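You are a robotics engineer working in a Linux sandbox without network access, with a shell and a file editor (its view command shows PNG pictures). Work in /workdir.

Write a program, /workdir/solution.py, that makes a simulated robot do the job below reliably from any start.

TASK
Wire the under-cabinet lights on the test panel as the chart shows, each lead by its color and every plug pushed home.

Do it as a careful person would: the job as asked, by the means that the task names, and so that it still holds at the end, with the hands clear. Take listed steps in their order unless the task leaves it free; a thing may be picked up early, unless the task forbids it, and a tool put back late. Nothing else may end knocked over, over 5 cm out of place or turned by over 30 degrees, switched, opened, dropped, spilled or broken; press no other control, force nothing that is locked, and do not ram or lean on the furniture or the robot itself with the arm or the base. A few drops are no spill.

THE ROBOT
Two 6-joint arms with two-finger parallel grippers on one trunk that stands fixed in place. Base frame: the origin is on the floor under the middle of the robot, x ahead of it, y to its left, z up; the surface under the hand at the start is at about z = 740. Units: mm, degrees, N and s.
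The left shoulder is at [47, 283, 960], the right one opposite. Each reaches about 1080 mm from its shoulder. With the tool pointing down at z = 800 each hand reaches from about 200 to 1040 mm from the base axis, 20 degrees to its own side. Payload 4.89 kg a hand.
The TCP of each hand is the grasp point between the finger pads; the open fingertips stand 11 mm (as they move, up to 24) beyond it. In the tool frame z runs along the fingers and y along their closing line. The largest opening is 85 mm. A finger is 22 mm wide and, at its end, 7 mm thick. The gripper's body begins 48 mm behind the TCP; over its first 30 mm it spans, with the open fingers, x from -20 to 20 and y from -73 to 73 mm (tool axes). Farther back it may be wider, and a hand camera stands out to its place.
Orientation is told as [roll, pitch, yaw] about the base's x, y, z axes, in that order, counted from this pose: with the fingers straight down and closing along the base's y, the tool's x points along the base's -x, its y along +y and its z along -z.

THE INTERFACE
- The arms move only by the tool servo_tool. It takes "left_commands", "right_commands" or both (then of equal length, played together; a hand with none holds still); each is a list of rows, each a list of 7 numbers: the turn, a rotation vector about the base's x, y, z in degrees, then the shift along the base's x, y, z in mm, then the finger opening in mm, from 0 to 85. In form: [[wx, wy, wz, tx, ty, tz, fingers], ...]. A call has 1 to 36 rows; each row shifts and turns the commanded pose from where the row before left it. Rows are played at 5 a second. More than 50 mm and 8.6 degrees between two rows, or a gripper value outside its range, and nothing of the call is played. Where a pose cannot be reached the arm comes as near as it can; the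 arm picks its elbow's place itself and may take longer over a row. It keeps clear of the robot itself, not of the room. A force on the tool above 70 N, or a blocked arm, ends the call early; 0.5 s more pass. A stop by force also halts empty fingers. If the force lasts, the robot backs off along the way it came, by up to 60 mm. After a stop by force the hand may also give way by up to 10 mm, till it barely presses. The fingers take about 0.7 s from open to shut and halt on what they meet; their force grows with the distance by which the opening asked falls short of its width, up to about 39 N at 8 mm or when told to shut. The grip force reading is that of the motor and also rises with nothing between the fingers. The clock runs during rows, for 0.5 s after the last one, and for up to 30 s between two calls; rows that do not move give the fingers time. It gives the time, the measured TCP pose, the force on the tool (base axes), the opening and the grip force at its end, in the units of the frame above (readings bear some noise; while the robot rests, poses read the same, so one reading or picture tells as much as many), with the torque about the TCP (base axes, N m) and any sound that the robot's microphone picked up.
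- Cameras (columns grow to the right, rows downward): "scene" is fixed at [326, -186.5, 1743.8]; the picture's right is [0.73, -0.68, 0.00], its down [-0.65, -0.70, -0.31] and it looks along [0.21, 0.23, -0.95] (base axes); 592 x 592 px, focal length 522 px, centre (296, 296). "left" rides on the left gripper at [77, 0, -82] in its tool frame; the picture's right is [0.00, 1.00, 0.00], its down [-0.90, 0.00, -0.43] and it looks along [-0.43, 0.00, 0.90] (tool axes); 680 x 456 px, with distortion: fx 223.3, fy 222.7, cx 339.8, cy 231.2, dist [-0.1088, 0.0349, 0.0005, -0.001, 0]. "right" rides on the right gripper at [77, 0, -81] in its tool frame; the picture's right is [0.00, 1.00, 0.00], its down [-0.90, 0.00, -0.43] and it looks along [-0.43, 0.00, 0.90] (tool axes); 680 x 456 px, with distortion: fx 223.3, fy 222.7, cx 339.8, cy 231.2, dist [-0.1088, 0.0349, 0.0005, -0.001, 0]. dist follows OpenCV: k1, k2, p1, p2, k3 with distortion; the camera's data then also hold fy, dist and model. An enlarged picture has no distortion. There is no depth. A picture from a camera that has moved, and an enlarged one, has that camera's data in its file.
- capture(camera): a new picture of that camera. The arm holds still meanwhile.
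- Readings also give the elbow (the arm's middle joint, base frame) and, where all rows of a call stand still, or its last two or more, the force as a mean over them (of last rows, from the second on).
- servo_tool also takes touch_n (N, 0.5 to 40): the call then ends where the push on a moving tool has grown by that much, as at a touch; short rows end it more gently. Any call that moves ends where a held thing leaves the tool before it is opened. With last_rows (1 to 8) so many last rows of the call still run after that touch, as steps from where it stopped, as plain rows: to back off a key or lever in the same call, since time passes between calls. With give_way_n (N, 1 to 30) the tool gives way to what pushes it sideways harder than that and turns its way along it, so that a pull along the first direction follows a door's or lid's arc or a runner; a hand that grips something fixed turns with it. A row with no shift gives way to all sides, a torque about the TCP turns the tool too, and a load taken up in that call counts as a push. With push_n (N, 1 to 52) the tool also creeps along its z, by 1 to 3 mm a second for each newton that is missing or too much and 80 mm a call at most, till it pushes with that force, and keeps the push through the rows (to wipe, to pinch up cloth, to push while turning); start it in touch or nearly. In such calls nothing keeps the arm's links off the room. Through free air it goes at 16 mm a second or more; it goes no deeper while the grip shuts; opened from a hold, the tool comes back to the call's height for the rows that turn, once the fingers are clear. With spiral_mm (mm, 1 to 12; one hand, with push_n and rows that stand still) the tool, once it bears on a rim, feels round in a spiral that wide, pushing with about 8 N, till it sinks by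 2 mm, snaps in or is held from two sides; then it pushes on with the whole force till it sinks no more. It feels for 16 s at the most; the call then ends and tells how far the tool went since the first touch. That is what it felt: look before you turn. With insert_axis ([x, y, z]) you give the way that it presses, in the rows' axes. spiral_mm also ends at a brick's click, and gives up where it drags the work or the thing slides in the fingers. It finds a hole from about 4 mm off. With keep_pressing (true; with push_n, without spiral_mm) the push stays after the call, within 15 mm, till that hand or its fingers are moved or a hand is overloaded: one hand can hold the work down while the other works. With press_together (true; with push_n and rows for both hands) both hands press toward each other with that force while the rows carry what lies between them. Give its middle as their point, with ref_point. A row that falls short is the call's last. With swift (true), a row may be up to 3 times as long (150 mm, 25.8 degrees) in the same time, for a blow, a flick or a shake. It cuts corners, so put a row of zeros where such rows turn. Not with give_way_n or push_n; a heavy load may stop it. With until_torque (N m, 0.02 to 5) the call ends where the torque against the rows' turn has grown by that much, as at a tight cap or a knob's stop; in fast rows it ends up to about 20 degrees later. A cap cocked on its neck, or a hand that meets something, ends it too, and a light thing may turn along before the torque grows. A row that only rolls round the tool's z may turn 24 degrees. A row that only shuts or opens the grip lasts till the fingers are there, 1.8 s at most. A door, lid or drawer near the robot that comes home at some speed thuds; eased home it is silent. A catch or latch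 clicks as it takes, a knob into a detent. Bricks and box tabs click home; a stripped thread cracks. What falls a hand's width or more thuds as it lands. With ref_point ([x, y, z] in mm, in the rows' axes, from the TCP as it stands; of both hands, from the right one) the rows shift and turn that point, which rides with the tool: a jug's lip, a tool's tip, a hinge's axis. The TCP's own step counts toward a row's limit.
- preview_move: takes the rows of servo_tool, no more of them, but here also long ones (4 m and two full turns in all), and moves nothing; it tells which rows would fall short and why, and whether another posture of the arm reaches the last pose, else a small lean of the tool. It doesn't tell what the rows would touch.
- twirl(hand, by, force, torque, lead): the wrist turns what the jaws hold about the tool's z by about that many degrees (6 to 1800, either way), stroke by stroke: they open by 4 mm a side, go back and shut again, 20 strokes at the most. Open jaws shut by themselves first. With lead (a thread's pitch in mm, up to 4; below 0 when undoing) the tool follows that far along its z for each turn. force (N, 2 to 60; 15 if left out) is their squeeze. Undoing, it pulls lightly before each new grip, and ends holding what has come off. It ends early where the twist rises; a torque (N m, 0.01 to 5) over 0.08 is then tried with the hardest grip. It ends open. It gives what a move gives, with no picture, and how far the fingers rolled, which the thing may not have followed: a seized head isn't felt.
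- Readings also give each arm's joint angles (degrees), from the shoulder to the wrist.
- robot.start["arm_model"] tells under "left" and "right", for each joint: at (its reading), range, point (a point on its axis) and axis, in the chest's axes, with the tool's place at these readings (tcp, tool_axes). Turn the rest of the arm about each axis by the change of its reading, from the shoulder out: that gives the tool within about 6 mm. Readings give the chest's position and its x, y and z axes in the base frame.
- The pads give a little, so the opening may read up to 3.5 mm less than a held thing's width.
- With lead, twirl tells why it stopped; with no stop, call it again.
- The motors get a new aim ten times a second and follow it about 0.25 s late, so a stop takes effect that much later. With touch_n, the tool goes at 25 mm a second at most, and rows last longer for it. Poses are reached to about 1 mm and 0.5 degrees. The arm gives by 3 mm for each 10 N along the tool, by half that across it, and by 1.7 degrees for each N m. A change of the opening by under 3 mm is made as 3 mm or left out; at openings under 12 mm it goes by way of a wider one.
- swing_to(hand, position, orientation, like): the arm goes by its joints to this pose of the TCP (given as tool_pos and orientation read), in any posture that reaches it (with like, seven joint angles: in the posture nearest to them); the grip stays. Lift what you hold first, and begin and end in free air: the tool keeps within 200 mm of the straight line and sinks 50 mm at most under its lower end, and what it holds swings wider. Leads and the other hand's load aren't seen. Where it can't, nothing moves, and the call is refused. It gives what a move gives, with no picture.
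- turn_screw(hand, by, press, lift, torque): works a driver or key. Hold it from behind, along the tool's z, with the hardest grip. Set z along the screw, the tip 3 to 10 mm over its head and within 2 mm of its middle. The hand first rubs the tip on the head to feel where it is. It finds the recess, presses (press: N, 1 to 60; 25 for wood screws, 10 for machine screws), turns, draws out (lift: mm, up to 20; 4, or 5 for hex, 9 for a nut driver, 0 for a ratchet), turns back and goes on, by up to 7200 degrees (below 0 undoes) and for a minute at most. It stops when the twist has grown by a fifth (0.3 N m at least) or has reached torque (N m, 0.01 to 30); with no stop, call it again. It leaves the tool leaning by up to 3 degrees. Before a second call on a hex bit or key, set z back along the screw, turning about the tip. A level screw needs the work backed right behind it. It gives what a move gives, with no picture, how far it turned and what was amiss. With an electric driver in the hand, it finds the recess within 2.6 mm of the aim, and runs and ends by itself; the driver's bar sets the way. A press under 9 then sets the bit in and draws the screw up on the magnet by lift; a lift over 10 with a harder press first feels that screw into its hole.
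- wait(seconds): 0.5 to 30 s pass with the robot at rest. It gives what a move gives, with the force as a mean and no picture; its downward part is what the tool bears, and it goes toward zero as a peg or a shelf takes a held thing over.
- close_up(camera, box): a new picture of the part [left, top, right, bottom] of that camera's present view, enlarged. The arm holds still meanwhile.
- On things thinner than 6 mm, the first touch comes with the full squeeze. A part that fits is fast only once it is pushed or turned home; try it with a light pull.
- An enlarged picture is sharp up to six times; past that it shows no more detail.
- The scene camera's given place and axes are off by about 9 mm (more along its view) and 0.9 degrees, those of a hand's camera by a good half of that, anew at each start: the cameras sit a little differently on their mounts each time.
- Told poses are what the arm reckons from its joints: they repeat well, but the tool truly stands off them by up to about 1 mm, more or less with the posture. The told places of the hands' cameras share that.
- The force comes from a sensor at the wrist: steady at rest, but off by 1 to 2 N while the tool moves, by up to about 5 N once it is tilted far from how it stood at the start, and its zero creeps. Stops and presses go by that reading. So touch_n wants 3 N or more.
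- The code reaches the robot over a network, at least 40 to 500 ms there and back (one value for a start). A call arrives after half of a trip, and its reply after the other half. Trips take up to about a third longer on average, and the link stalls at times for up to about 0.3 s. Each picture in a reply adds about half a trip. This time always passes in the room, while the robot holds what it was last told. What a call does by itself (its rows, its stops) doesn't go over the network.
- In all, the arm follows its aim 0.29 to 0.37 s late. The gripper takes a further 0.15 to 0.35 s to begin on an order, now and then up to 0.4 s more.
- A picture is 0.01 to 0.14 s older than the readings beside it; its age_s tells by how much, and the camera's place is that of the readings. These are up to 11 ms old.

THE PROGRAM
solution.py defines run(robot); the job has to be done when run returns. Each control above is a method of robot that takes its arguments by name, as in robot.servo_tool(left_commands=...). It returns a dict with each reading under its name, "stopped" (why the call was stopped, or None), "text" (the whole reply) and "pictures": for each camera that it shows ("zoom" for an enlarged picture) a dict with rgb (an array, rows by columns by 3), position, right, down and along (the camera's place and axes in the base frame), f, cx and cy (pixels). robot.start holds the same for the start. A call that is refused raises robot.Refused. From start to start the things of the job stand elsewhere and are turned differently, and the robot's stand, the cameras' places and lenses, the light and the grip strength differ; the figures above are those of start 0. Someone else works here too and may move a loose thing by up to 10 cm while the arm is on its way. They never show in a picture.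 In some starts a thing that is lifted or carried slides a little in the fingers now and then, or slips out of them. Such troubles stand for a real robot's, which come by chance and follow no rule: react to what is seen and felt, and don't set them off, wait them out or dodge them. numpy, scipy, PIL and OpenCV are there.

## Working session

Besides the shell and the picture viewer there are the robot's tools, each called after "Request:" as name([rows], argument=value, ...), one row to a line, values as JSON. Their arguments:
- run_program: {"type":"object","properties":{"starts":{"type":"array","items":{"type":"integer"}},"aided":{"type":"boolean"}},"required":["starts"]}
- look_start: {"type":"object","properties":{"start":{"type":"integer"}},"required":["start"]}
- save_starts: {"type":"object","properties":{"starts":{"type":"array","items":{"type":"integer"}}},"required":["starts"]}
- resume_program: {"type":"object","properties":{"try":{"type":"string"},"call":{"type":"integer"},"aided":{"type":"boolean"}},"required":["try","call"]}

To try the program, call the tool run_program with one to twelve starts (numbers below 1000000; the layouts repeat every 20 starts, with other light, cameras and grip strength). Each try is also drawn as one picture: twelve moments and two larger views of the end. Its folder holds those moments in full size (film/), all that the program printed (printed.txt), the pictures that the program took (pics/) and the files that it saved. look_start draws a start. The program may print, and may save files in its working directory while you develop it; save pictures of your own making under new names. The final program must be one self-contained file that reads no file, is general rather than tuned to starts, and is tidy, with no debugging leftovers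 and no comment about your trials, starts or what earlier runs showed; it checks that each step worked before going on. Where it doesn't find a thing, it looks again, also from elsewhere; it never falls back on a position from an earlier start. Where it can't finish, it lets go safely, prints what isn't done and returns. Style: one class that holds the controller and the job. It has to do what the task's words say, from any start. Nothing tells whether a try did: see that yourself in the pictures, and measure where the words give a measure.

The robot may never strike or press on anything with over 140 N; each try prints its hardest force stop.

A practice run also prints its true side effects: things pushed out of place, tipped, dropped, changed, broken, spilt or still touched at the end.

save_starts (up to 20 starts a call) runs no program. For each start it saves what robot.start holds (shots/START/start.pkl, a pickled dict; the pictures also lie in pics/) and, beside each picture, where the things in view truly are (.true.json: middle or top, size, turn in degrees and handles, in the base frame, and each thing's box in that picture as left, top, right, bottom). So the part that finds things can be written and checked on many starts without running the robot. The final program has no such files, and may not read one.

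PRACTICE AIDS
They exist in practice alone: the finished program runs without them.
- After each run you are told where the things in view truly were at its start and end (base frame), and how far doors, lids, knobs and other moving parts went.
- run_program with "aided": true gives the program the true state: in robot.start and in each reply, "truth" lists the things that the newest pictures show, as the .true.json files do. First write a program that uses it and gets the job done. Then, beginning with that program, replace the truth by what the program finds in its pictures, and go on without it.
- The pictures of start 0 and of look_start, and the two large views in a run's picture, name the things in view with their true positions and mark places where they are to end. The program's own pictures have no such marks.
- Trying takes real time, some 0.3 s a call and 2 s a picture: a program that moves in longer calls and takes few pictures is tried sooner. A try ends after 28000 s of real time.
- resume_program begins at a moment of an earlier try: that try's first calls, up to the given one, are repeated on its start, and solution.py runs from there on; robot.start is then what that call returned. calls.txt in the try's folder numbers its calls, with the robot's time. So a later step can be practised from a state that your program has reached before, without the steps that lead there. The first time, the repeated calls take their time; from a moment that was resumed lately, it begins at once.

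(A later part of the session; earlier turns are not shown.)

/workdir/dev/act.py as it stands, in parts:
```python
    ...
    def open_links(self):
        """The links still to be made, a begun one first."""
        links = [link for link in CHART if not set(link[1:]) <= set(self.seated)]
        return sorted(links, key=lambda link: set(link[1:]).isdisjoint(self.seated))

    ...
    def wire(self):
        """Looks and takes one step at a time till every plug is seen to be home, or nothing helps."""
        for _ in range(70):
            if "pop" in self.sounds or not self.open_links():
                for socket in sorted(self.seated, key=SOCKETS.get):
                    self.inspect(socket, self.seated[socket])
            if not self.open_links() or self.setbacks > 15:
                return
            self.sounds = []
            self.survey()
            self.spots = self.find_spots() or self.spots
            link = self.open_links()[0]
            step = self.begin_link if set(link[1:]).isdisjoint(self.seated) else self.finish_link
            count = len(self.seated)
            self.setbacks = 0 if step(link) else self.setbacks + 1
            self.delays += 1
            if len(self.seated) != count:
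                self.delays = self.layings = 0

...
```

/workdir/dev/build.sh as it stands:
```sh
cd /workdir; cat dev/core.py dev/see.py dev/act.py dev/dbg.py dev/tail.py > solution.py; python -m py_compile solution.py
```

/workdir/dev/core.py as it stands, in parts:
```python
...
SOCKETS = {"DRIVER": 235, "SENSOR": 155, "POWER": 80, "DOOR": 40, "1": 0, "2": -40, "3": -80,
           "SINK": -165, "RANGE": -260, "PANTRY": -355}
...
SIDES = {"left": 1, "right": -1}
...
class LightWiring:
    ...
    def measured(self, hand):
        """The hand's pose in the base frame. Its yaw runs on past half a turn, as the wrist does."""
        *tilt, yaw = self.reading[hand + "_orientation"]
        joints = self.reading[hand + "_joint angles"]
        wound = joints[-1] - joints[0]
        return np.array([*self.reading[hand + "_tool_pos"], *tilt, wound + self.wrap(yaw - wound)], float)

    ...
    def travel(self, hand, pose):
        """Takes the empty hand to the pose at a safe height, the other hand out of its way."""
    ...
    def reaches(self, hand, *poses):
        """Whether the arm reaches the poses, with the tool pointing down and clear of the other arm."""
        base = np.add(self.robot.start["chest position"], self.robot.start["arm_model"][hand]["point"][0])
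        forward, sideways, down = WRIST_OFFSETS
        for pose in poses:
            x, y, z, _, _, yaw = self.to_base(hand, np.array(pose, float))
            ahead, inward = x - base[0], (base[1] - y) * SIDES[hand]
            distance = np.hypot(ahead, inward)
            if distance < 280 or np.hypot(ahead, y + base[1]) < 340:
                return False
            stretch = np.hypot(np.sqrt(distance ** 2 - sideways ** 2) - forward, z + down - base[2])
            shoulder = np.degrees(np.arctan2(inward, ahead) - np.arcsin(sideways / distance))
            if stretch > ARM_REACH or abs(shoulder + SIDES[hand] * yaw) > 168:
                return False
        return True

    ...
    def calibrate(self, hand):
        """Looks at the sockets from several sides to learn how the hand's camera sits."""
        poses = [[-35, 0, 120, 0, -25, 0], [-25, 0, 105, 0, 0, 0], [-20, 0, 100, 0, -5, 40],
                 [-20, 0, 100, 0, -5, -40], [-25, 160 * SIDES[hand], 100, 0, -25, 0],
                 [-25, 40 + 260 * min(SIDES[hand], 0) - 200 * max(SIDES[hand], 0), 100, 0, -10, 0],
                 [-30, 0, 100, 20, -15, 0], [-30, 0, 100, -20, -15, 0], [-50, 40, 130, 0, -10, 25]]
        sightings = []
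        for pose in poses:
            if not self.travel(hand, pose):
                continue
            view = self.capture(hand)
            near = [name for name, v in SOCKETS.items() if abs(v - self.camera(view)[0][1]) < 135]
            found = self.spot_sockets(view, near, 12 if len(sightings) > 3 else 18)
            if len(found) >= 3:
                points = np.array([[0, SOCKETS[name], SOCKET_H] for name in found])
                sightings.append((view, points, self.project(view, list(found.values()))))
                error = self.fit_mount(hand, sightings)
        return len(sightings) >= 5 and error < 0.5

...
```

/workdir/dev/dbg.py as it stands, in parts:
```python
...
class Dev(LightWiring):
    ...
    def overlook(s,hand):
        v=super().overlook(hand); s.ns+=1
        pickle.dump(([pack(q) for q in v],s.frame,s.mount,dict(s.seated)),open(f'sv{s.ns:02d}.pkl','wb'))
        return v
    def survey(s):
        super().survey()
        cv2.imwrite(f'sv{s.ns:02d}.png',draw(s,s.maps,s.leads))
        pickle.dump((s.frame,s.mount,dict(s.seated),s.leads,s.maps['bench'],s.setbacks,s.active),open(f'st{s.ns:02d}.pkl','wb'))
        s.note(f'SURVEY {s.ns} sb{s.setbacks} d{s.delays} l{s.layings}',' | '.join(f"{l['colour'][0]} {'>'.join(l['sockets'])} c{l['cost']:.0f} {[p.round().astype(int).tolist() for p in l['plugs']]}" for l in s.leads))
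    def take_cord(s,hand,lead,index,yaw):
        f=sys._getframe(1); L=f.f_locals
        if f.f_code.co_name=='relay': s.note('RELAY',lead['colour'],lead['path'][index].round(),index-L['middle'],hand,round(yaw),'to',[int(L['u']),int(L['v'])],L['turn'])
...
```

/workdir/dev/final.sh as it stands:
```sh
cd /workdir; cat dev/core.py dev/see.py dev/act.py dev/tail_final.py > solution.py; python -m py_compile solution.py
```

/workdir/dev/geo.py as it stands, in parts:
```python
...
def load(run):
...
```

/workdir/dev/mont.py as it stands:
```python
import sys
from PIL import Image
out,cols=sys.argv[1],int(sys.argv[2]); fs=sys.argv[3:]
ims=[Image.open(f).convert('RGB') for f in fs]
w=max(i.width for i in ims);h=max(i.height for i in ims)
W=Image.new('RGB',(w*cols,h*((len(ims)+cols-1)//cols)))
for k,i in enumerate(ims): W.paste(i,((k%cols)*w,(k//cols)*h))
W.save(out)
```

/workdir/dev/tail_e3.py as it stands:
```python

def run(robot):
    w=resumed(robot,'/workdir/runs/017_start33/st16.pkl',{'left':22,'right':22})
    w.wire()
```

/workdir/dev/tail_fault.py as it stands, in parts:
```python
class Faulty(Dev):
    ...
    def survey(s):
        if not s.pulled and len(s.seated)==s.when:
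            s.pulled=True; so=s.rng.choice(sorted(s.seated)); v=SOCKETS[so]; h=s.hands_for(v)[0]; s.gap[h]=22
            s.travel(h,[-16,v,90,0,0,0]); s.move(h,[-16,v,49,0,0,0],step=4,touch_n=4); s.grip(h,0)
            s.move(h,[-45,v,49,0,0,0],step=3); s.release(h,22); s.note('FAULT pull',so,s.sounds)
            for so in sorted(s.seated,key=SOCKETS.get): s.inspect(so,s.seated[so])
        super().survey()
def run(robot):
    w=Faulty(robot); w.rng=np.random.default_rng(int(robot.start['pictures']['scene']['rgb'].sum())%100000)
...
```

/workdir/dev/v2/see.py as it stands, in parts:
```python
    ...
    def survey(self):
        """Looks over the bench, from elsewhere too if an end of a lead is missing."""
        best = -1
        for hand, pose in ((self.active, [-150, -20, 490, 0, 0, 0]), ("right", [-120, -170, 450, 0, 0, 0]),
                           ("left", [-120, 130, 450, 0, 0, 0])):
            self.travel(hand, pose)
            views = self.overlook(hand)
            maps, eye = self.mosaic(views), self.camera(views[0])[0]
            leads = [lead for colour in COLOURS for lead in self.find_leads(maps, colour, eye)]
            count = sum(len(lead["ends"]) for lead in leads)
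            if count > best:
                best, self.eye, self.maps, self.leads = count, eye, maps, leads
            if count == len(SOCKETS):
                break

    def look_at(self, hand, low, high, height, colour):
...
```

Request:
resume_program(try="017_start33", call=396)

```text
start 33: the program ran to its end; ended at 2536 s after 1569 calls; force stops 0; side effects: none; picture: runs/018_start33/film.png
truly, at the start (base frame, mm): white link lead middle [474.0, 292.0, 742.0]; white barrel plug middle [588.0, 314.0, 746.0], turned -101.0 degrees; white barrel plug middle [573.0, 231.0, 746.0], turned -101.0 degrees; black link lead middle [489.0, 93.0, 742.0]; black barrel plug middle [564.0, 181.0, 746.0], turned -61.0 degrees; black barrel plug middle [604.0, 108.0, 746.0], turned -61.0 degrees; white link lead middle [506.0, -30.0, 744.0]; white barrel plug middle [608.0, 23.0, 746.0], turned -84.0 degrees; white barrel plug middle [618.0, -61.0, 746.0], turned -85.0 degrees; yellow link lead middle [442.0, -132.0, 743.0]; yellow barrel plug middle [552.0, -114.0, 747.0], turned -108.0 degrees; yellow barrel plug middle [541.0, -197.0, 746.0], turned -101.0 degrees; white link lead middle [509.0, -285.0, 742.0]; white barrel plug middle [624.0, -274.0, 746.0], turned -106.0 degrees; white barrel plug middle [601.0, -355.0, 746.0], turned -106.0 degrees; hot handle middle [494.0, -490.0, 787.0], turned -90.0 degrees
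truly, at the end (base frame, mm): white link lead middle [503.0, -10.0, 752.0]; white barrel plug middle [518.0, -83.0, 746.0], turned 55.0 degrees; white barrel plug middle [656.0, -40.0, 770.0], turned 90.0 degrees; black link lead middle [307.0, -187.0, 742.0]; black barrel plug middle [415.0, -147.0, 746.0], turned -91.0 degrees; black barrel plug middle [413.0, -220.0, 746.0], turned -81.0 degrees; white link lead middle [549.0, -71.0, 753.0]; white barrel plug middle [656.0, 0.0, 770.0], turned -90.0 degrees; white barrel plug middle [656.0, -125.0, 770.0], turned -90.0 degrees; yellow link lead middle [549.0, 136.0, 753.0]; yellow barrel plug middle [656.0, 195.0, 770.0], turned -90.0 degrees; yellow barrel plug middle [656.0, 80.0, 770.0], turned -90.0 degrees; white link lead middle [563.0, -198.0, 748.0]; white barrel plug middle [642.0, -36.0, 746.0], turned -48.0 degrees; white barrel plug middle [656.0, -315.0, 770.0], turned -90.0 degrees; hot handle middle [494.0, -490.0, 787.0], turned -90.0 degrees
```

```bash
cd /workdir; grep -v '^  ' runs/018_start33/log.txt | cut -c1-200 | head -90; ls runs/018_start33 | grep png | head -40
```

```text
728 SURVEY 1 sb0 d0 l0 w 3>PANTRY c5 [] | w 2>SINK c3 [] | w RANGE c3 [[-39, -1, 49]] | y SENSOR>DOOR c3 [] | b  c2 [[-259, -191, -7], [-257, -258, 11]]
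728 DRAW white [-105.  -62.] 79 left -148 to [-270. -214.] -199
746 cord [ 0.3 -0.4]
763 SURVEY 2 sb0 d1 l0 w 3>PANTRY c4 [] | w 2>SINK c4 [] | w RANGE c4 [[-287, -196, -125]] | y SENSOR>DOOR c3 [] | b  c3 [[-257, -258, 11], [-254, -185, 3]]
763 RELAY black [-427. -223.] 0 right -97 to [-390, 90] -90
779 cord None
796 SURVEY 5 sb1 d2 l0 w 3>PANTRY c1219 [] | w 2>SINK c345 [] | w RANGE c69 [] | y SENSOR>DOOR c324 [] | b  c4 [[-255, -259, 7], [-252, -186, -1]]
796 RELAY black [-428. -228.] 0 right -88 to [-330, -360] -90
805 cord None
820 SURVEY 8 sb2 d3 l0 w 3>PANTRY c93 [] | w 2>SINK c385 [] | w RANGE c68 [] | y SENSOR>DOOR c361 [] | b  c6 [[-256, -259, 7], [-253, -186, -1]]
820 RELAY black [-425. -245.] -4 right -67 to [-318, -360] -90
829 cord None
844 SURVEY 11 sb3 d4 l0 w 3>PANTRY c187 [] | w 2>SINK c352 [] | w RANGE c68 [] | y SENSOR>DOOR c342 [] | b  c8 [[-256, -259, 7], [-253, -186, -1]]
844 DRAW white [-253. -153.] 76 right 48 to [-274. -212.] -16
854 cord None
869 SURVEY 14 sb4 d5 l0 w 3>PANTRY c616 [] | w 2>SINK c330 [] | w RANGE c69 [] | y SENSOR>DOOR c348 [] | b  c8 [[-256, -259, 7], [-253, -186, -1]]
876 SURVEY 15 sb5 d6 l0 w 3>PANTRY c4 [] | w 2>SINK c4 [] | w RANGE c4 [[-287, -196, -125]] | y SENSOR>DOOR c3 [] | b  c4 [[-257, -259, 11], [-254, -185, 3]]
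876 DRAW white [-257. -155.] 85 left 61 to [-222. -230.] -140
892 cord [-2.2  1.2]
911 SURVEY 16 sb0 d7 l0 w 3>PANTRY c5 [] | w 2>SINK c6 [] | w RANGE c8 [[-173, -151, 147]] | y SENSOR>DOOR c3 [] | b  c2 [[-254, -185, 1], [-257, -258, 11]]
911 DRAW white [ -90. -142.] 66 right -42 to [-259. -214.] -64
921 cord None
935 SURVEY 19 sb1 d8 l0 w 3>PANTRY c7 [] | w 2>SINK c8 [] | w RANGE c10 [[-173, -153, 147]] | y SENSOR>DOOR c2 [] | b  c2 [[-255, -182, 1], [-257, -256, 9]]
935 DRAW white [ -91. -147.] 66 right -45 to [-261. -214.] -1
944 cord None
959 SURVEY 22 sb2 d9 l0 w 3>PANTRY c7 [] | w 2>SINK c7 [] | w RANGE c11 [[-173, -153, 147]] | y SENSOR>DOOR c2 [] | b  c2 [[-254, -182, 1], [-256, -256, 9]]
959 DRAW white [ -91. -147.] 66 left -48 to [-261. -214.] -1
976 cord [3.  2.7]
989 inspect [ -18 -355    0] [ -24.  -352.5   -2. ] 0.0
992 PRESS PANTRY 0 False
993 inspect [ -18 -260    0] [ -27. -269.   -6.] 0.0
996 PRESS RANGE 0 False
997 inspect [ -18 -165    0] [  -9.  -157.8    2. ] 0.0
999 PRESS SINK 0 False
1000 inspect [-18 -80   0] [-27. -89.  -6.] 0.0
1003 PRESS 3 0 False
1004 inspect [-18 -40   0] [-27. -49.  -6.] 0.0
1006 PRESS 2 0 False
1009 inspect [-18  40   0] [-27.  38.   2.] 0.59
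1012 PRESS DOOR 13.0 False
1013 inspect [-18 155   0] [ -9.  148.5   6. ] 0.6
1015 PRESS SENSOR 0 False
1032 SURVEY 25 sb0 d10 l0 b  c6 [[-254, -258, 1], [-259, -188, 1]]
1056 SURVEY 28 sb1 d11 l0 b  c2 [[-254, -258, 1], [-258, -187, 1]]
1080 SURVEY 31 sb2 d12 l0 w  c15 [[-273, -132, 143]] | b  c5 [[-256, -260, 7], [-254, -188, 1]]
1080 RELAY white [-262. -181.] -4 right 59 to [-318, -360] 90
1089 cord None
1102 SURVEY 34 sb3 d13 l1 w  c15 [[-273, -132, 143]] | b  c5 [[-257, -260, 7], [-254, -187, 1]]
1102 RELAY white [-235. -168.] 4 right -1 to [-318, -360] -90
1111 cord None
1124 SURVEY 37 sb4 d14 l2 w  c15 [[-273, -133, 143]] | b  c6 [[-257, -260, 7], [-254, -188, 1]]
1124 RELAY white [-269. -194.] -8 right 71 to [-342, -340] 90
1133 cord None
1146 SURVEY 40 sb5 d15 l3 w  c15 [[-273, -132, 143]] | b  c4 [[-257, -260, 7], [-254, -187, 1]]
1146 RELAY white [-227. -169.] 6 right -19 to [-330, -360] -90
1155 cord None
1168 SURVEY 43 sb6 d16 l4 w  c15 [[-273, -132, 143]] | b  c3 [[-255, -259, 9], [-254, -187, 1]]
1168 RELAY white [-268. -217.] -14 right -46 to [-366, -90] -90
1177 cord None
1191 SURVEY 46 sb7 d17 l5 w  c7 [[-273, -132, 143]] | b  c3 [[-255, -259, 9], [-253, -187, 1]]
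1191 RELAY white [-203. -147.] 14 right -6 to [-366, -90] -90
1199 cord None
1212 SURVEY 49 sb8 d18 l6 w  c8 [[-273, -131, 141]] | b  c2 [[-255, -259, 9], [-253, -187, 1]]
1212 PLUG white [-273. -131.  141.] 141 right 3
1235 SURVEY 52 sb9 d19 l6 w  c8 [[-274, -132, 143]] | b  c3 [[-256, -260, 7], [-253, -187, 1]]
1235 PLUG white [-274. -132.  143.] 143 right 3
1257 SURVEY 55 sb10 d20 l6 w  c7 [[-274, -132, 143]] | b  c3 [[-255, -259, 9], [-253, -187, 1]]
1257 PLUG white [-274. -132.  143.] 143 right 3
1278 SURVEY 58 sb11 d21 l6 w  c6 [[-274, -132, 143]] | b  c3 [[-256, -259, 9], [-253, -187, 1]]
1278 RELAY white [-213. -146.] 12 left 7 to [-354, -60] 90
1294 cord [ 0.5 -4. ]
1332 SURVEY 61 sb0 d22 l7 w  c3 [[-218, -10, 3], [-213, -50, 73]] | b  c2 [[-255, -185, 3], [-257, -258, 11]]
1332 PLUG white [-213.  -50.   73.] 73 left 3
1340 plug [-213.1  -49.8   73. ] [-212.8  -48.3   74.5] 0.97
1410 inspect [-18 -80   0] [-18.  -71.2   6. ] 0.34
1430 SURVEY 64 sb1 d23 l7 w  c2 [[-27, -76, 43]] | w  c4 [[-200, 16, 49], [-213, -50, 79]] | b  c2 [[-257, -258, 11], [-255, -185, 3]]
1430 PLUG white [-200.   16.   49.] 49 left 3
1438 plug [-200.2   15.8   49. ] [-199.4   16.6   49. ] 0.97
1485 SURVEY 67 sb0 d0 l0 w 3 c5 [[-205, -50, 137]] | b  c2 [[-254, -186, 1], [-257, -258, 11]]
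1485 PLUG white [-205.  -50.  137.] 137 right PANTRY
1507 SURVEY 70 sb1 d1 l0 w 3 c26 [[-204, -46, 131]] | b  c2 [[-253, -187, 1], [-255, -260, 9]]
1507 DRAW white [-157. -152.] 64 right 11 to [-246. -120.] -5
1516 cord None
1531 SURVEY 73 sb2 d2 l0 w  c0 [[-508, -220, -3]] | w 3 c24 [[-204, -46, 131]] | b  c3 [[-253, -187, 1], [-255, -260, 9]]
1531 DRAW white [-152. -151.] 65 left 26 to [-246. -120.] 64
1546 cord [ 0.2 -0.4]
1559 inspect [-18 -80   0] [-18.2 -71.    6. ] 0.34
1569 PRESS 3 0 False
1590 SURVEY 76 sb0 d3 l0 w  c2 [[-27, -76, 43]] | w  c6 [[-280, 0, 99], [-166, -120, -39]] | b  c3 [[-255, -185, 3], [-258, -258, 11]]
1590 RELAY white [-147. -246.] 0 right -89 to [-306, 110] -90
film.png
sv01.png
sv02.png
sv05.png
sv08.png
sv100.png
sv103.png
sv106.png
sv109.png
sv11.png
sv112.png
sv115.png
sv118.png
sv121.png
sv124.png
sv127.png
sv130.png
sv133.png
sv136.png
sv139.png
sv14.png
sv142.png
sv145.png
sv148.png
sv15.png
sv151.png
sv154.png
sv157.png
sv16.png
sv160.png
sv163.png
sv166.png
sv169.png
sv172.png
sv19.png
sv22.png
sv25.png
sv28.png
sv31.png
sv34.png
```

```bash
cd /workdir; awk '$1>=728 && $1<=806' runs/018_start33/log.txt | cut -c1-330 | head -70; python dev/mont.py /tmp/m.png 2 runs/018_start33/sv02.png runs/018_start33/sv05.png runs/018_start33/sv15.png runs/018_start33/sv16.png
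```

```text
  728 l n12 [-150.4, -20.3, 490.0, 0.2, 0.1, 0.3] [-0.2, 0.6, -0.3] gap 21.6 e0.5  
728 SURVEY 1 sb0 d0 l0 w 3>PANTRY c5 [] | w 2>SINK c3 [] | w RANGE c3 [[-39, -1, 49]] | y SENSOR>DOOR c3 [] | b  c2 [[-259, -191, -7], [-257, -258, 11]]
728 DRAW white [-105.  -62.] 79 left -148 to [-270. -214.] -199
  738 l n21 [-104.7, -61.9, 109.8, -0.4, -0.1, -147.6] [0.1, -0.1, -0.1] gap 15.5 e0.7  
  740 l n4 [-105.2, -63.2, 36.3, 0.1, 0.0, -147.6] [0.4, 0.2, 0.5] gap 15.5 e0.8  
  742 l n13 [-104.3, -63.0, 24.2, 0.1, 0.0, -147.6] [-0.1, -0.4, 1.0] gap 15.5 e12.2 {'touch_n': 3} stopped in row 8 (left hand): the force on the tool changed by as much as was asked; the commanded pose now lies on the row's line, as far along as th 
  743 l n2 [-105.0, -62.3, 24.4, 0.1, 0.0, -147.6] [0.7, -0.2, -0.1] gap 15.5 e0.2  
  746 l n3 [-105.0, -62.3, 24.6, 0.0, 0.5, -147.6] [0.5, -0.2, 0.8] gap 2.9 e0.3  
746 cord [ 0.3 -0.4]
  749 l n15 [-271.1, -213.7, 59.5, 0.2, 0.4, -198.6] [0.7, 0.3, -0.5] gap 2.9 e0.8  
  751 l n3 [-270.7, -213.1, 55.1, 0.1, 0.3, -198.5] [0.6, 0.2, -0.6] gap 2.9 e0.7  
  754 l n9 [-270.7, -213.3, 25.9, 0.1, 0.2, -198.5] [0.6, 0.8, 0.9] gap 2.9 e1.0 {'touch_n': 4} 
  755 l n3 [-270.7, -213.2, 25.1, 0.1, 0.2, -198.5] [0.4, 0.4, 0.6] gap 15.5 e0.7  
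  757 l n3 [-271.3, -212.4, 100.1, 0.2, 0.3, -198.5] [0.0, 0.0, -0.5] gap 15.5 e1.0  
  763 l n28 [-151.7, -19.5, 490.7, 0.0, 0.2, -0.0] [0.0, 0.0, -1.1] gap 15.5 e1.9  
763 SURVEY 2 sb0 d1 l0 w 3>PANTRY c4 [] | w 2>SINK c4 [] | w RANGE c4 [[-287, -196, -125]] | y SENSOR>DOOR c3 [] | b  c3 [[-257, -258, 11], [-254, -185, 3]]
763 RELAY black [-427. -223.] 0 right -97 to [-390, 90] -90
  772 l n13 [-240.3, 477.7, 379.9, -0.2, 0.1, -0.0] [0.3, 0.1, -0.2] gap 15.5 e1.2  
  776 r n15 [-427.9, -222.9, 110.1, 0.0, 0.0, 263.1] [0.6, -0.2, 0.0] gap 15.8 e0.7  
  778 r n36 [-426.4, -224.4, 99.2, -0.1, -0.1, 210.3] [0.7, 0.1, 0.2] gap 15.8 e47.1  right hand out of reach, approached as far as the arm can: row 8 (row 8: joint 6 at its end (1 is at the shoulder); short by 2.0 mm and 8.0 degrees) 
  779 r n1 [-426.1, -224.2, 100.1, -0.1, -0.1, 210.3] [0.8, 0.2, 0.0] gap 15.8 e0.4  
779 cord None
  781 r n30 [-424.6, -224.3, 150.7, -0.1, -0.1, 210.3] [-0.1, -0.3, -0.6] gap 15.8 e482.0  right hand out of reach, approached as far as the arm can: row 3 (row 3: joint 6 at its end (1 is at the shoulder); short by 17.0 mm and 7.0 degrees) 
  787 r n28 [-424.1, -225.0, 151.9, -0.7, 0.3, 209.8] [0.1, -0.1, -0.6] gap 15.8 e429.4  right hand out of reach, approached as far as the arm can: row 1 (row 1: joint 6 at its end (1 is at the shoulder); short by 15.0 mm and 7.0 degrees) 
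  793 r n29 [-422.4, -227.7, 220.2, -0.6, 0.1, 209.3] [0.1, 0.2, -0.9] gap 15.8 e413.4  right hand out of reach, approached as far as the arm can: row 3 (row 3: joint 6 at its end (1 is at the shoulder); short by 12.0 mm and 7.0 degrees) 
  796 l n10 [-120.9, 129.9, 449.1, 0.1, 0.2, -0.0] [0.5, 0.2, -0.4] gap 15.5 e1.3  
796 SURVEY 5 sb1 d2 l0 w 3>PANTRY c1219 [] | w 2>SINK c345 [] | w RANGE c69 [] | y SENSOR>DOOR c324 [] | b  c4 [[-255, -259, 7], [-252, -186, -1]]
796 RELAY black [-428. -228.] 0 right -88 to [-330, -360] -90
  804 l n10 [-239.5, 478.4, 381.0, -0.2, -0.1, -0.0] [0.3, -0.6, -0.8] gap 15.5 e0.8  
  805 r n36 [-421.6, -228.1, 220.5, -0.5, 0.1, 208.8] [0.3, 0.1, -0.5] gap 15.8 e67.1  right hand out of reach, approached as far as the arm can: row 1 (row 1: joint 6 at its end (1 is at the shoulder); short by 2.0 mm and 7.0 degrees) 
805 cord None
  806 r n28 [-420.8, -228.8, 220.4, -1.0, 0.0, 208.3] [0.3, 0.2, -0.7] gap 15.8 e435.5  right hand out of reach, approached as far as the arm can: row 1 (row 1: joint 6 at its end (1 is at the shoulder); short by 15.0 mm and 7.0 degrees) 
```

View /tmp/m.png

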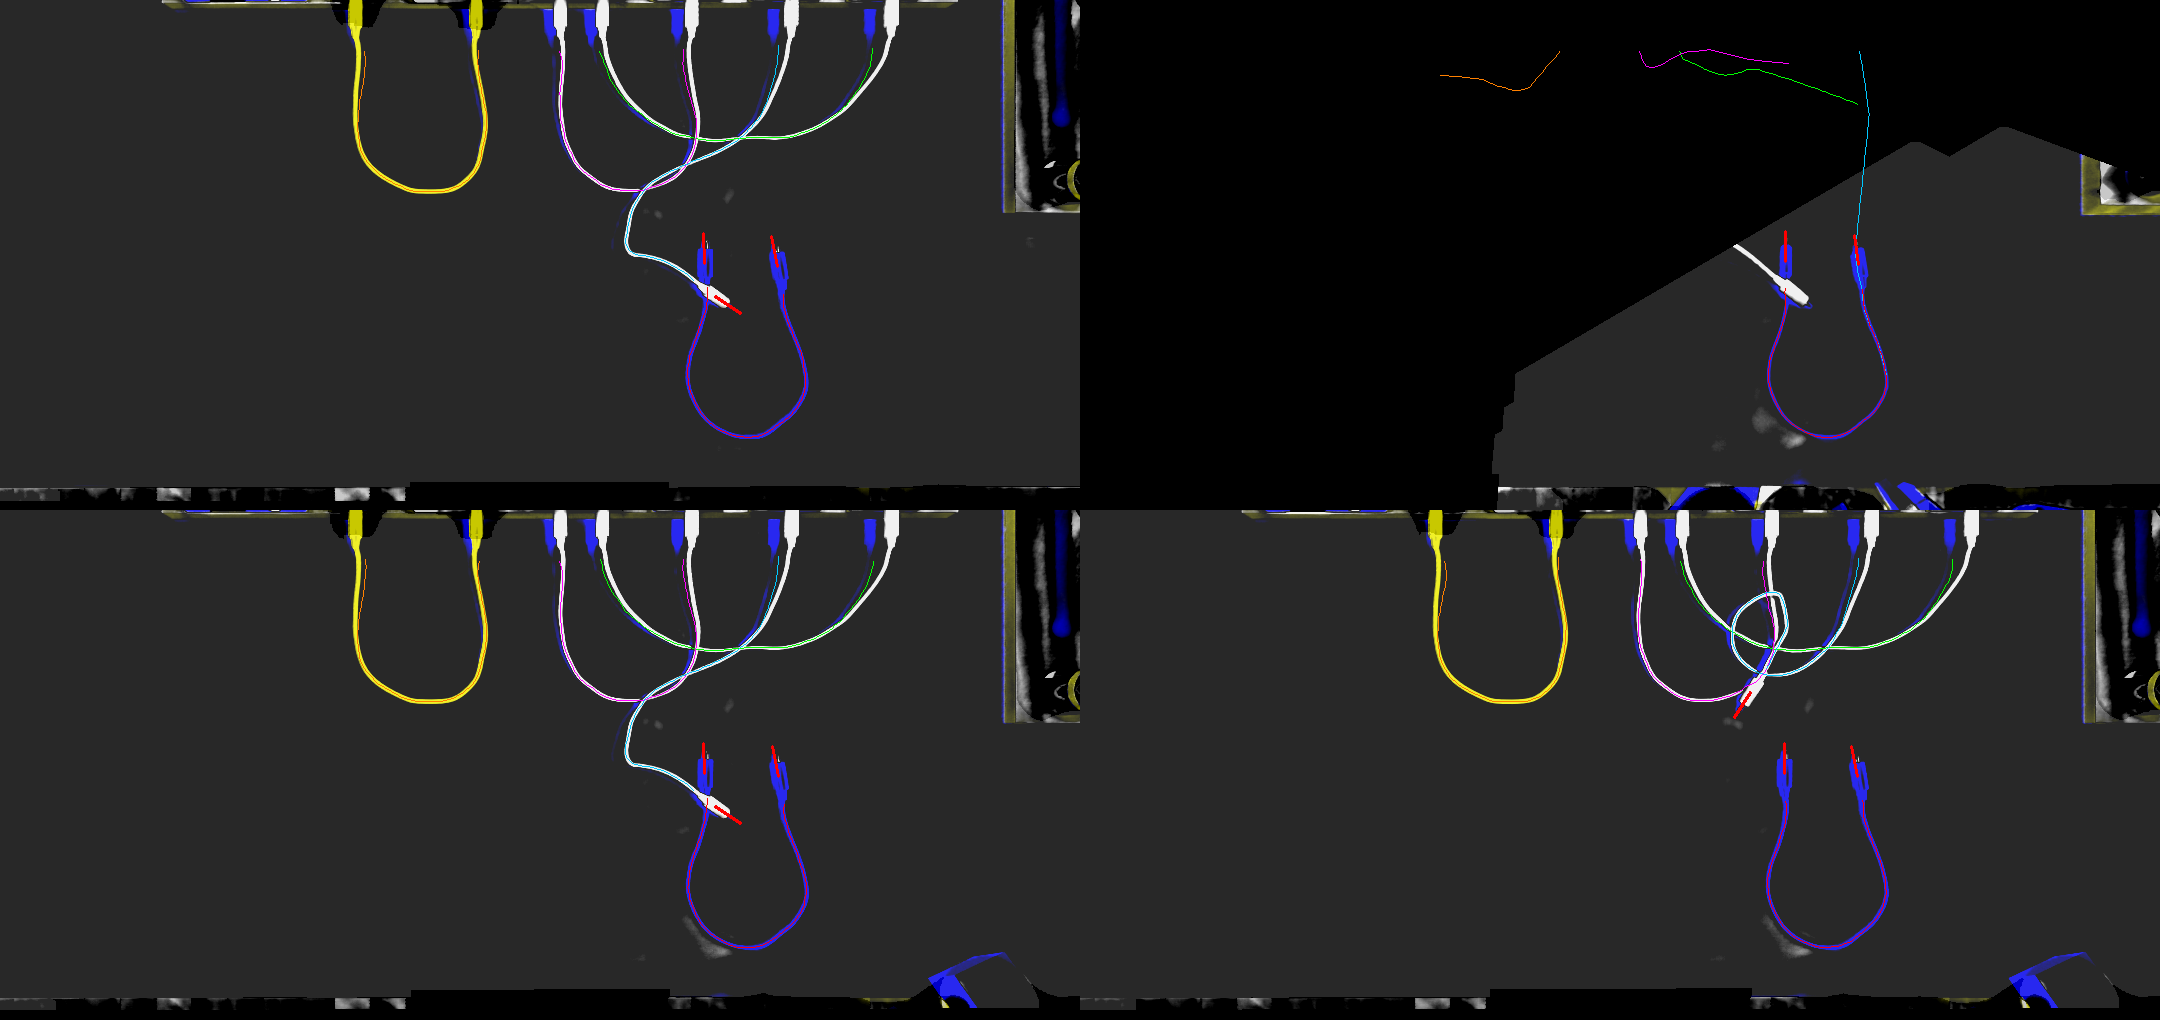

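```bash
cd /workdir; python - <<'E'
import pickle
s=pickle.load(open('shots/9/start.pkl','rb'))
for h in ('left','right'): print(h,s['arm_model'][h]['axis'][0],s['arm_model'][h]['axis'][-1])
p='dev/core.py'; s=open(p).read()
old='wound = joints[-1] - joints[0]'
assert old in s; open(p,'w').write(s.replace(old,'wound = SIDES[hand] * (joints[-1] - joints[0])'))
E
grep -c ASTRAY runs/016*/log.txt runs/017*/log.txt; grep -h 'out of reach' runs/016*/log.txt runs/017_start3[0-25-9]/log.txt | cut -c1-260 | head
```

```text
left [0.0, 0.0, -1.0] [0.0011, 0.0, 1.0]
right [0.0, 0.0, 1.0] [0.0011, 0.0003, -1.0]
runs/016_start40/log.txt:0
runs/016_start41/log.txt:0
runs/016_start42/log.txt:0
runs/016_start43/log.txt:0
runs/016_start44/log.txt:0
runs/016_start45/log.txt:0
runs/016_start46/log.txt:0
runs/016_start47/log.txt:0
runs/016_start48/log.txt:0
runs/016_start49/log.txt:0
runs/016_start54/log.txt:0
runs/016_start58/log.txt:0
runs/017_start30/log.txt:0
runs/017_start31/log.txt:0
runs/017_start32/log.txt:0
runs/017_start33/log.txt:0
runs/017_start35/log.txt:0
runs/017_start36/log.txt:0
runs/017_start37/log.txt:0
runs/017_start39/log.txt:0
```

```bash
cd /workdir; python - <<'E'
p='dev/see.py'; s=open(p).read()
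old='''        """Looks over the bench, from elsewhere too if an end of a lead is missing."""
'''
new='''        """Looks over the bench, from elsewhere too if an end of a lead is missing. False if no hand gets there."""
'''
assert old in s; s=s.replace(old,new)
old='''            self.travel(hand, pose)
            views = self.overlook(hand)
'''
new='''            if not self.travel(hand, pose):
                continue
            views = self.overlook(hand)
'''
assert old in s; s=s.replace(old,new)
old='''            if count == len(SOCKETS):
                break
'''
new=old+'''        return best >= 0
'''
assert old in s; s=s.replace(old,new)
open(p,'w').write(s)
p='dev/act.py'; s=open(p).read()
old='''            if not self.open_links() or self.setbacks > 15:
                return
            self.sounds = []
            self.survey()
'''
new='''            if not self.open_links() or self.setbacks > 15 or not self.survey():
                return
            self.sounds = []
'''
assert old in s; s=s.replace(old,new)
open(p,'w').write(s)
p='dev/dbg.py'; s=open(p).read()
s=s.replace("        super().survey()\n","        ok=super().survey()\n").replace("""for l in s.leads))
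    def take_cord""","""for l in s.leads))
        return ok
    def take_cord""")
open(p,'w').write(s)
p='dev/tail_fault.py'; s=open(p).read()
s=s.replace("        super().survey()\n","        return super().survey()\n"); open(p,'w').write(s)
E
grep -n -A12 'def wire' dev/act.py
```

```text
430:    def wire(self):
431-        """Looks and takes one step at a time till every plug is seen to be home, or nothing helps."""
432-        for _ in range(70):
433-            if "pop" in self.sounds or not self.open_links():
434-                for socket in sorted(self.seated, key=SOCKETS.get):
435-                    self.inspect(socket, self.seated[socket])
436-            if not self.open_links() or self.setbacks > 15 or not self.survey():
437-                return
438-            self.sounds = []
439-            self.spots = self.find_spots() or self.spots
440-            link = self.open_links()[0]
441-            step = self.begin_link if set(link[1:]).isdisjoint(self.seated) else self.finish_link
442-            count = len(self.seated)
```

```bash
cd /workdir; python - <<'E'
p='dev/act.py'; s=open(p).read()
old='''            if not self.open_links() or self.setbacks > 15 or not self.survey():
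                return
            self.sounds = []
'''
new='''            self.sounds = []
            if not self.open_links() or self.setbacks > 15 or not self.survey():
                return
'''
assert old in s; s=s.replace(old,new)
open(p,'w').write(s)
E
cat dev/core.py dev/see.py dev/act.py dev/dbg.py dev/res.py dev/tail_e3.py > solution.py; python -m py_compile solution.py
```

```text
(no output)
```

Request:
resume_program(try="017_start33", call=396)

```text
start 33: the program ran to its end; ended at 1086 s after 214 calls; force stops 0; side effects: none; picture: runs/019_start33/film.png
truly, at the start (base frame, mm): white link lead middle [474.0, 292.0, 742.0]; white barrel plug middle [588.0, 314.0, 746.0], turned -101.0 degrees; white barrel plug middle [573.0, 231.0, 746.0], turned -101.0 degrees; black link lead middle [489.0, 93.0, 742.0]; black barrel plug middle [564.0, 181.0, 746.0], turned -61.0 degrees; black barrel plug middle [604.0, 108.0, 746.0], turned -61.0 degrees; white link lead middle [506.0, -30.0, 744.0]; white barrel plug middle [608.0, 23.0, 746.0], turned -84.0 degrees; white barrel plug middle [618.0, -61.0, 746.0], turned -85.0 degrees; yellow link lead middle [442.0, -132.0, 743.0]; yellow barrel plug middle [552.0, -114.0, 747.0], turned -108.0 degrees; yellow barrel plug middle [541.0, -197.0, 746.0], turned -101.0 degrees; white link lead middle [509.0, -285.0, 742.0]; white barrel plug middle [624.0, -274.0, 746.0], turned -106.0 degrees; white barrel plug middle [601.0, -355.0, 746.0], turned -106.0 degrees; hot handle middle [494.0, -490.0, 787.0], turned -90.0 degrees
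truly, at the end (base frame, mm): white link lead middle [569.0, -82.0, 755.0]; white barrel plug middle [656.0, 40.0, 770.0], turned -90.0 degrees; white barrel plug middle [656.0, -220.0, 770.0], turned -90.0 degrees; black link lead middle [550.0, 196.0, 754.0]; black barrel plug middle [656.0, 275.0, 770.0], turned -90.0 degrees; black barrel plug middle [656.0, 120.0, 770.0], turned -90.0 degrees; white link lead middle [550.0, -62.0, 752.0]; white barrel plug middle [654.0, -1.0, 770.0], turned -88.0 degrees; white barrel plug middle [656.0, -125.0, 770.0], turned -90.0 degrees; yellow link lead middle [549.0, 136.0, 753.0]; yellow barrel plug middle [656.0, 195.0, 770.0], turned -90.0 degrees; yellow barrel plug middle [656.0, 80.0, 770.0], turned -90.0 degrees; white link lead middle [570.0, -179.0, 752.0]; white barrel plug middle [656.0, -40.0, 770.0], turned -90.0 degrees; white barrel plug middle [656.0, -315.0, 770.0], turned -90.0 degrees; hot handle middle [494.0, -490.0, 787.0], turned -90.0 degrees
```

```bash
cd /workdir; grep -v '^  ' runs/019_start33/log.txt | grep -v inspect | cut -c1-200 | head -70
```

```text
728 SURVEY 1 sb0 d0 l0 w 3>PANTRY c5 [] | w 2>SINK c3 [] | w RANGE c3 [[-39, -1, 49]] | y SENSOR>DOOR c3 [] | b  c2 [[-259, -191, -7], [-257, -258, 11]]
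728 DRAW white [-105.  -62.] 79 left -146 to [-270. -214.] -200
746 cord [0. 0.]
781 PRESS SINK 0 False
820 SURVEY 4 sb0 d1 l0 w 3>PANTRY c3 [] | w RANGE c4 [[-168, -219, -7]] | w 2 c3 [[-214, -231, -63]] | y SENSOR>DOOR c2 [] | b  c3 [[-257, -269, -3]]
820 RELAY black [-428. -217.] 0 right -100 to [-390, 90] -90
840 cord [-1.   0.2]
861 SURVEY 5 sb0 d2 l0 w 3>PANTRY c4 [] | w RANGE c7 [[-166, -219, -7]] | w 2 c3 [[-216, -233, -67]] | y SENSOR>DOOR c2 [] | b  c2 [[-234, 128, -7], [-213, 75, 7]]
861 PLUG white [-166. -219.   -7.] -7 right 1
869 plug [-166.3 -219.    -7. ] [-166.3 -218.2   -6.5] 0.9
901 SURVEY 6 sb0 d0 l0 w 3>PANTRY c3 [] | w 1>RANGE c4 [] | w 2 c4 [[-112, -112, -15]] | y SENSOR>DOOR c2 [] | b  c2 [[-234, 128, -5], [-214, 74, 3]]
901 DRAW white [-169. -101.] 86 right 8 to [-241.  -53.] 24
916 cord [-0.1  0.5]
929 SURVEY 7 sb0 d1 l0 w 3>PANTRY c3 [] | w 1>RANGE c3 [] | w 2 c3 [[-176, -48, 11]] | y SENSOR>DOOR c2 [] | b  c3 [[-234, 129, -3], [-214, 74, 3]]
929 PLUG white [-176.  -48.   11.] 11 right SINK
937 plug [-176.3  -47.9   11. ] [-176.   -47.1   13. ] 0.85
971 SURVEY 8 sb0 d0 l0 w 3>PANTRY c3 [] | w 1>RANGE c3 [] | w 2>SINK c3 [] | y SENSOR>DOOR c2 [] | b  c2 [[-234, 128, -5], [-213, 74, 7]]
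971 PLUG black [-213.   74.    7.] 7 left POWER
984 plug [-213.1   73.5    7. ] [-213.6   76.3    8. ] 0.8
1016 SURVEY 9 sb0 d0 l0 w 3>PANTRY c4 [] | w 1>RANGE c4 [] | w 2>SINK c4 [] | y SENSOR>DOOR c3 [] | b POWER c2 [[-220, 149, 77]]
1016 PLUG black [-220.  149.   77.] 77 left DRIVER
1026 plug [-220.1  149.1   77. ] [-219.8  148.9   75.5] 0.8
```

```bash
cd /workdir; grep -E 'inspect|PRESS|heard' runs/019_start33/log.txt | cut -c1-200 | sed -E 's/(stopped in row [0-9]+).*(heard:.*)/\1 \2/' ; grep -h -o 'heard:.*' runs/019_start33/log.txt | sort | uniq -c; awk '$1>=744 && $1<=775' runs/019_start33/log.txt | cut -c1-200;  python dev/mont.py /tmp/m.png 2 runs/019_start33/sv04.png runs/019_start33/sv06.png runs/019_start33/sv07.png runs/019_start33/sv09.png
```

```text
  749 l n15 [-269.7, -213.4, 60.0, -0.1, 0.3, -200.1] [3.6, 2.6, -0.8] gap 2.5 e0.8  heard: pop 
767 inspect [ -18 -355    0] [ -13.2 -354.8    0. ] 0.97
769 inspect [ -18 -260    0] [ -13.5 -259.8   -2. ] 0.97
771 inspect [ -18 -165    0] [ -27.  -161.5   -6. ] 0.08
781 PRESS SINK 0 False
783 inspect [-18 -80   0] [-13.8 -79.8   1. ] 0.96
785 inspect [-18 -40   0] [-15.2 -41.2   5. ] 0.95
793 inspect [-18  40   0] [-13.5  40.   -1. ] 0.9
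795 inspect [-18 155   0] [-13.2 155.2   1. ] 0.94
  887 r n15 [-16.5, -0.8, 49.8, -0.4, 0.4, -0.3] [-16.5, -6.0, 3.2] gap 12.2 e5.2 {'touch_n': 20} heard: snap 
  954 r n14 [-15.8, -166.2, 49.7, -0.3, 0.4, -0.0] [-14.5, -4.6, 3.9] gap 12.2 e4.5 {'touch_n': 20} heard: snap 
  1002 l n14 [-16.9, 79.0, 49.1, -0.3, 0.6, -0.0] [-15.4, -1.6, 3.2] gap 12.2 e5.5 {'touch_n': 20} heard: snap 
  1044 l n14 [-15.8, 234.0, 48.9, -0.3, 0.5, -0.0] [-13.0, -2.7, 3.8] gap 12.2 e4.5 {'touch_n': 20} heard: snap 
1062 inspect [ -18 -355    0] [ -13.  -354.8   -1. ] 0.97
1064 inspect [ -18 -260    0] [ -13.2 -259.8   -1. ] 0.97
1067 inspect [ -18 -165    0] [ -13.8 -164.8   -2. ] 0.94
1068 inspect [-18 -80   0] [-13.8 -79.8   1. ] 0.94
1070 inspect [-18 -40   0] [-15.5 -40.8   3. ] 0.94
1072 inspect [-18   0   0] [-13.8   0.5   2. ] 0.96
1080 inspect [-18  40   0] [-13.5  40.2  -2. ] 0.94
1082 inspect [-18  80   0] [-13.5  80.   -1. ] 0.6
1084 inspect [-18 155   0] [-13.2 155.2   1. ] 0.93
1086 inspect [-18 235   0] [-13.5 235.2   1. ] 0.79
      1 heard: pop 
      4 heard: snap 
  744 l n2 [-105.6, -62.7, 24.4, -0.1, 0.2, -145.8] [0.5, 0.1, 0.0] gap 15.5 e0.7  
  746 l n3 [-105.6, -62.7, 24.6, -0.1, 0.2, -145.8] [0.0, 0.8, 0.1] gap 2.9 e0.7  
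746 cord [0. 0.]
  749 l n15 [-269.7, -213.4, 60.0, -0.1, 0.3, -200.1] [3.6, 2.6, -0.8] gap 2.5 e0.8  heard: pop 
  751 l n3 [-270.0, -213.5, 54.7, -0.1, 0.2, -200.0] [1.3, 0.9, 0.0] gap 2.5 e0.5  
  754 l n9 [-269.7, -213.5, 25.9, -0.1, 0.2, -200.0] [2.0, 1.1, 1.5] gap 2.5 e1.0 {'touch_n': 4} 
  755 l n3 [-270.1, -213.8, 25.9, -0.1, 0.2, -200.0] [1.2, 1.3, 1.0] gap 16.6 e0.8  
  757 l n3 [-269.8, -213.9, 100.3, -0.1, 0.3, -200.0] [0.0, -0.4, -1.0] gap 16.6 e0.4  
  764 l n29 [-240.4, 477.9, 381.8, -0.4, 0.4, -0.0] [0.1, -0.3, -0.5] gap 16.6 e1.8  
  767 r n11 [14.8, -354.5, 124.9, -0.1, 0.1, 0.3] [0.4, -0.1, 0.4] gap 22.0 e0.5  
767 inspect [ -18 -355    0] [ -13.2 -354.8    0. ] 0.97
  769 r n4 [15.1, -260.3, 125.0, -0.1, 0.1, -0.2] [0.3, -0.6, -0.1] gap 22.0 e0.3  
769 inspect [ -18 -260    0] [ -13.5 -259.8   -2. ] 0.97
  771 r n4 [14.8, -164.2, 125.2, 0.1, -0.3, -0.2] [0.2, -0.4, -0.4] gap 22.0 e0.8  
771 inspect [ -18 -165    0] [ -27.  -161.5   -6. ] 0.08
  773 r n3 [-16.1, -165.5, 90.3, -0.2, 0.1, 0.3] [1.0, 0.0, -0.2] gap 22.0 e0.6  
```

View /tmp/m.png

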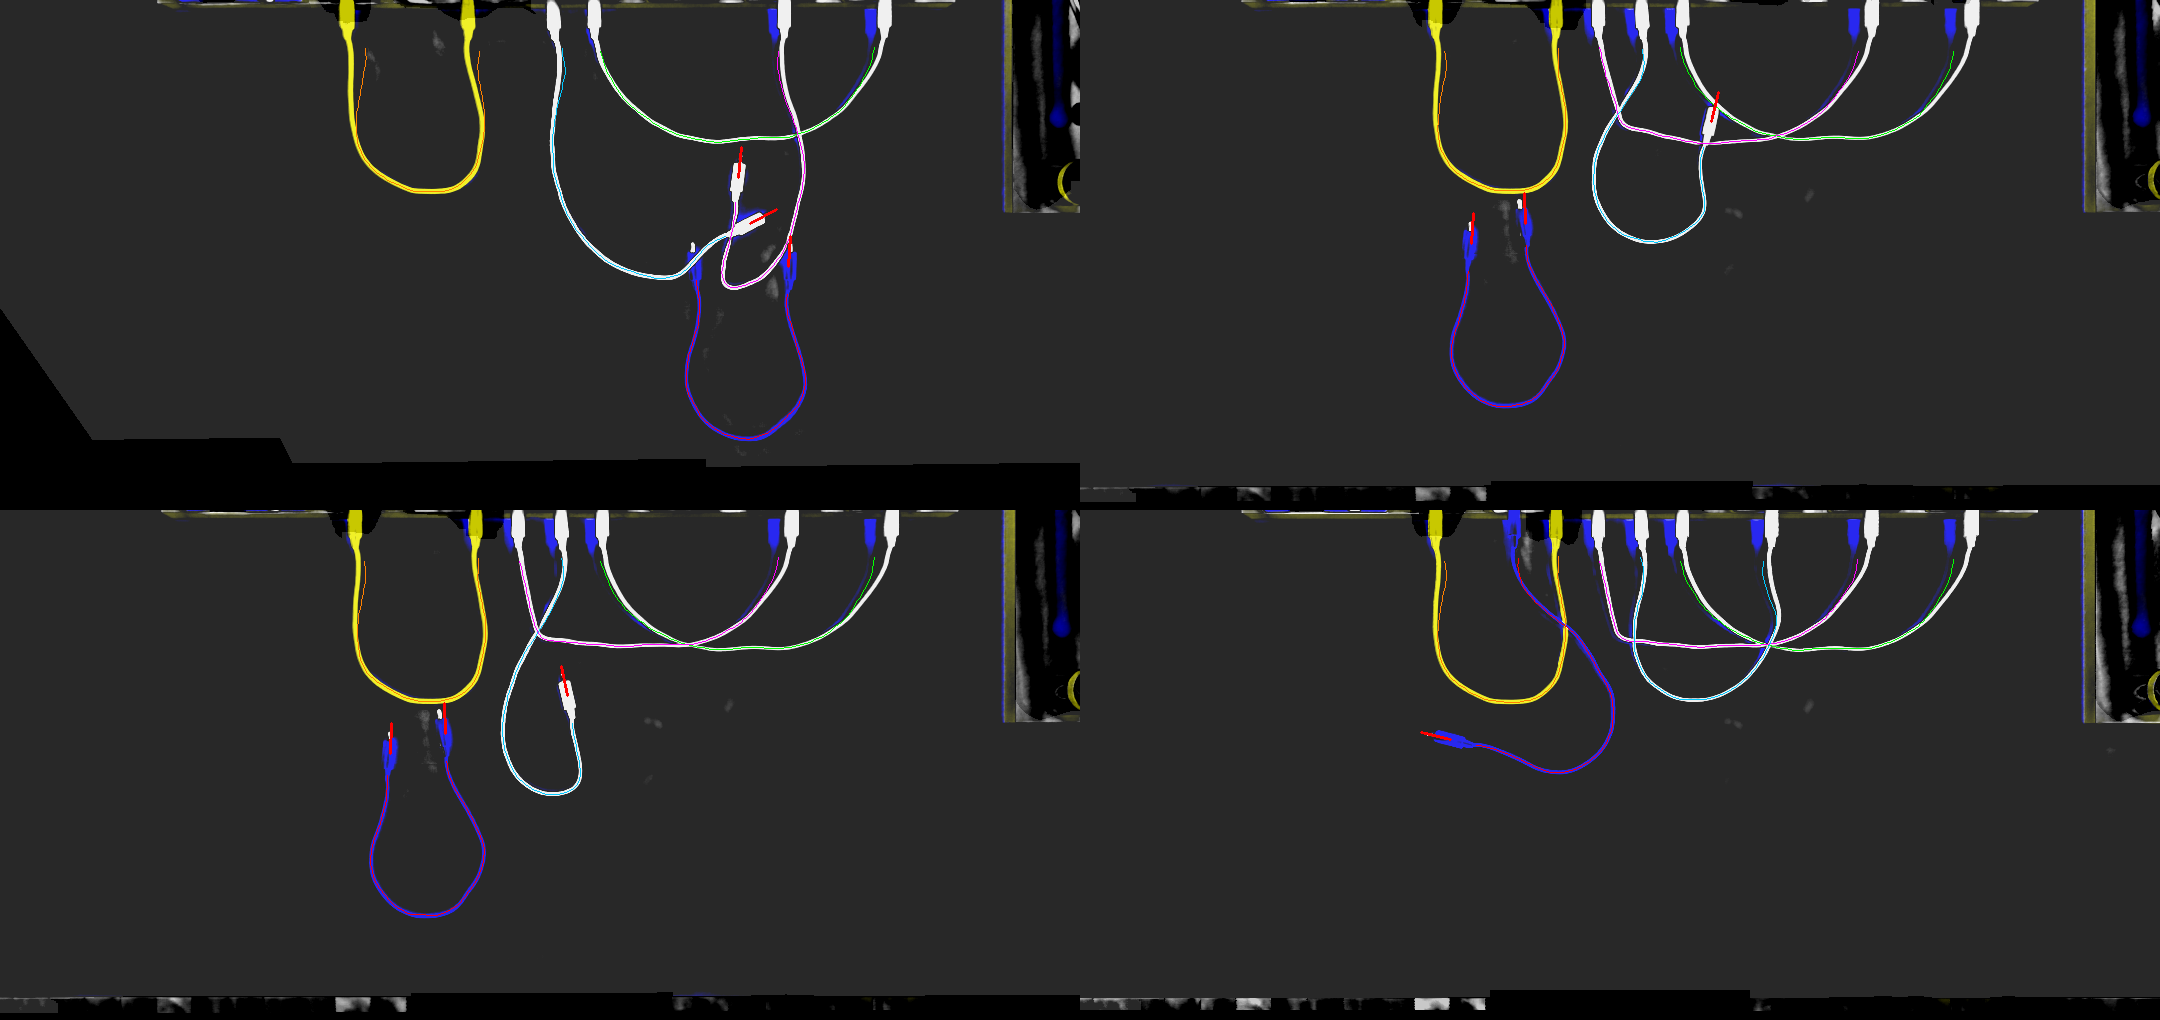

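```bash
cd /workdir; python - <<'E'
import glob,re,collections,numpy as np
R=[]
for f in glob.glob('runs/01[067]_*/log.txt')+glob.glob('runs/009*/log.txt'):
    for l in open(f):
        if ' inspect ' in l:
            n=[float(x) for x in re.findall(r'-?\d+\.?\d*(?:e[-+]\d+)?',l)]
            R.append((f,n[2],n[4],n[5]-n[2],n[6],n[7]))
ok=[r for r in R if r[5]>0.4 and abs(r[3])<4]
print(len(R),len(ok))
print(sorted(collections.Counter(r[2] for r in ok).items()))
print(sorted(collections.Counter(r[4] for r in ok).items()))
print(sorted(collections.Counter(round(r[3]*2)/2 for r in ok).items()))
for r in ok:
    if r[2]<-14.2 or r[2]>-12.6 or abs(r[4])>3: print(r)
E
```

```text
Traceback (most recent call last):
  File "<stdin>", line 7, in <module>
IndexError: list index out of range
```

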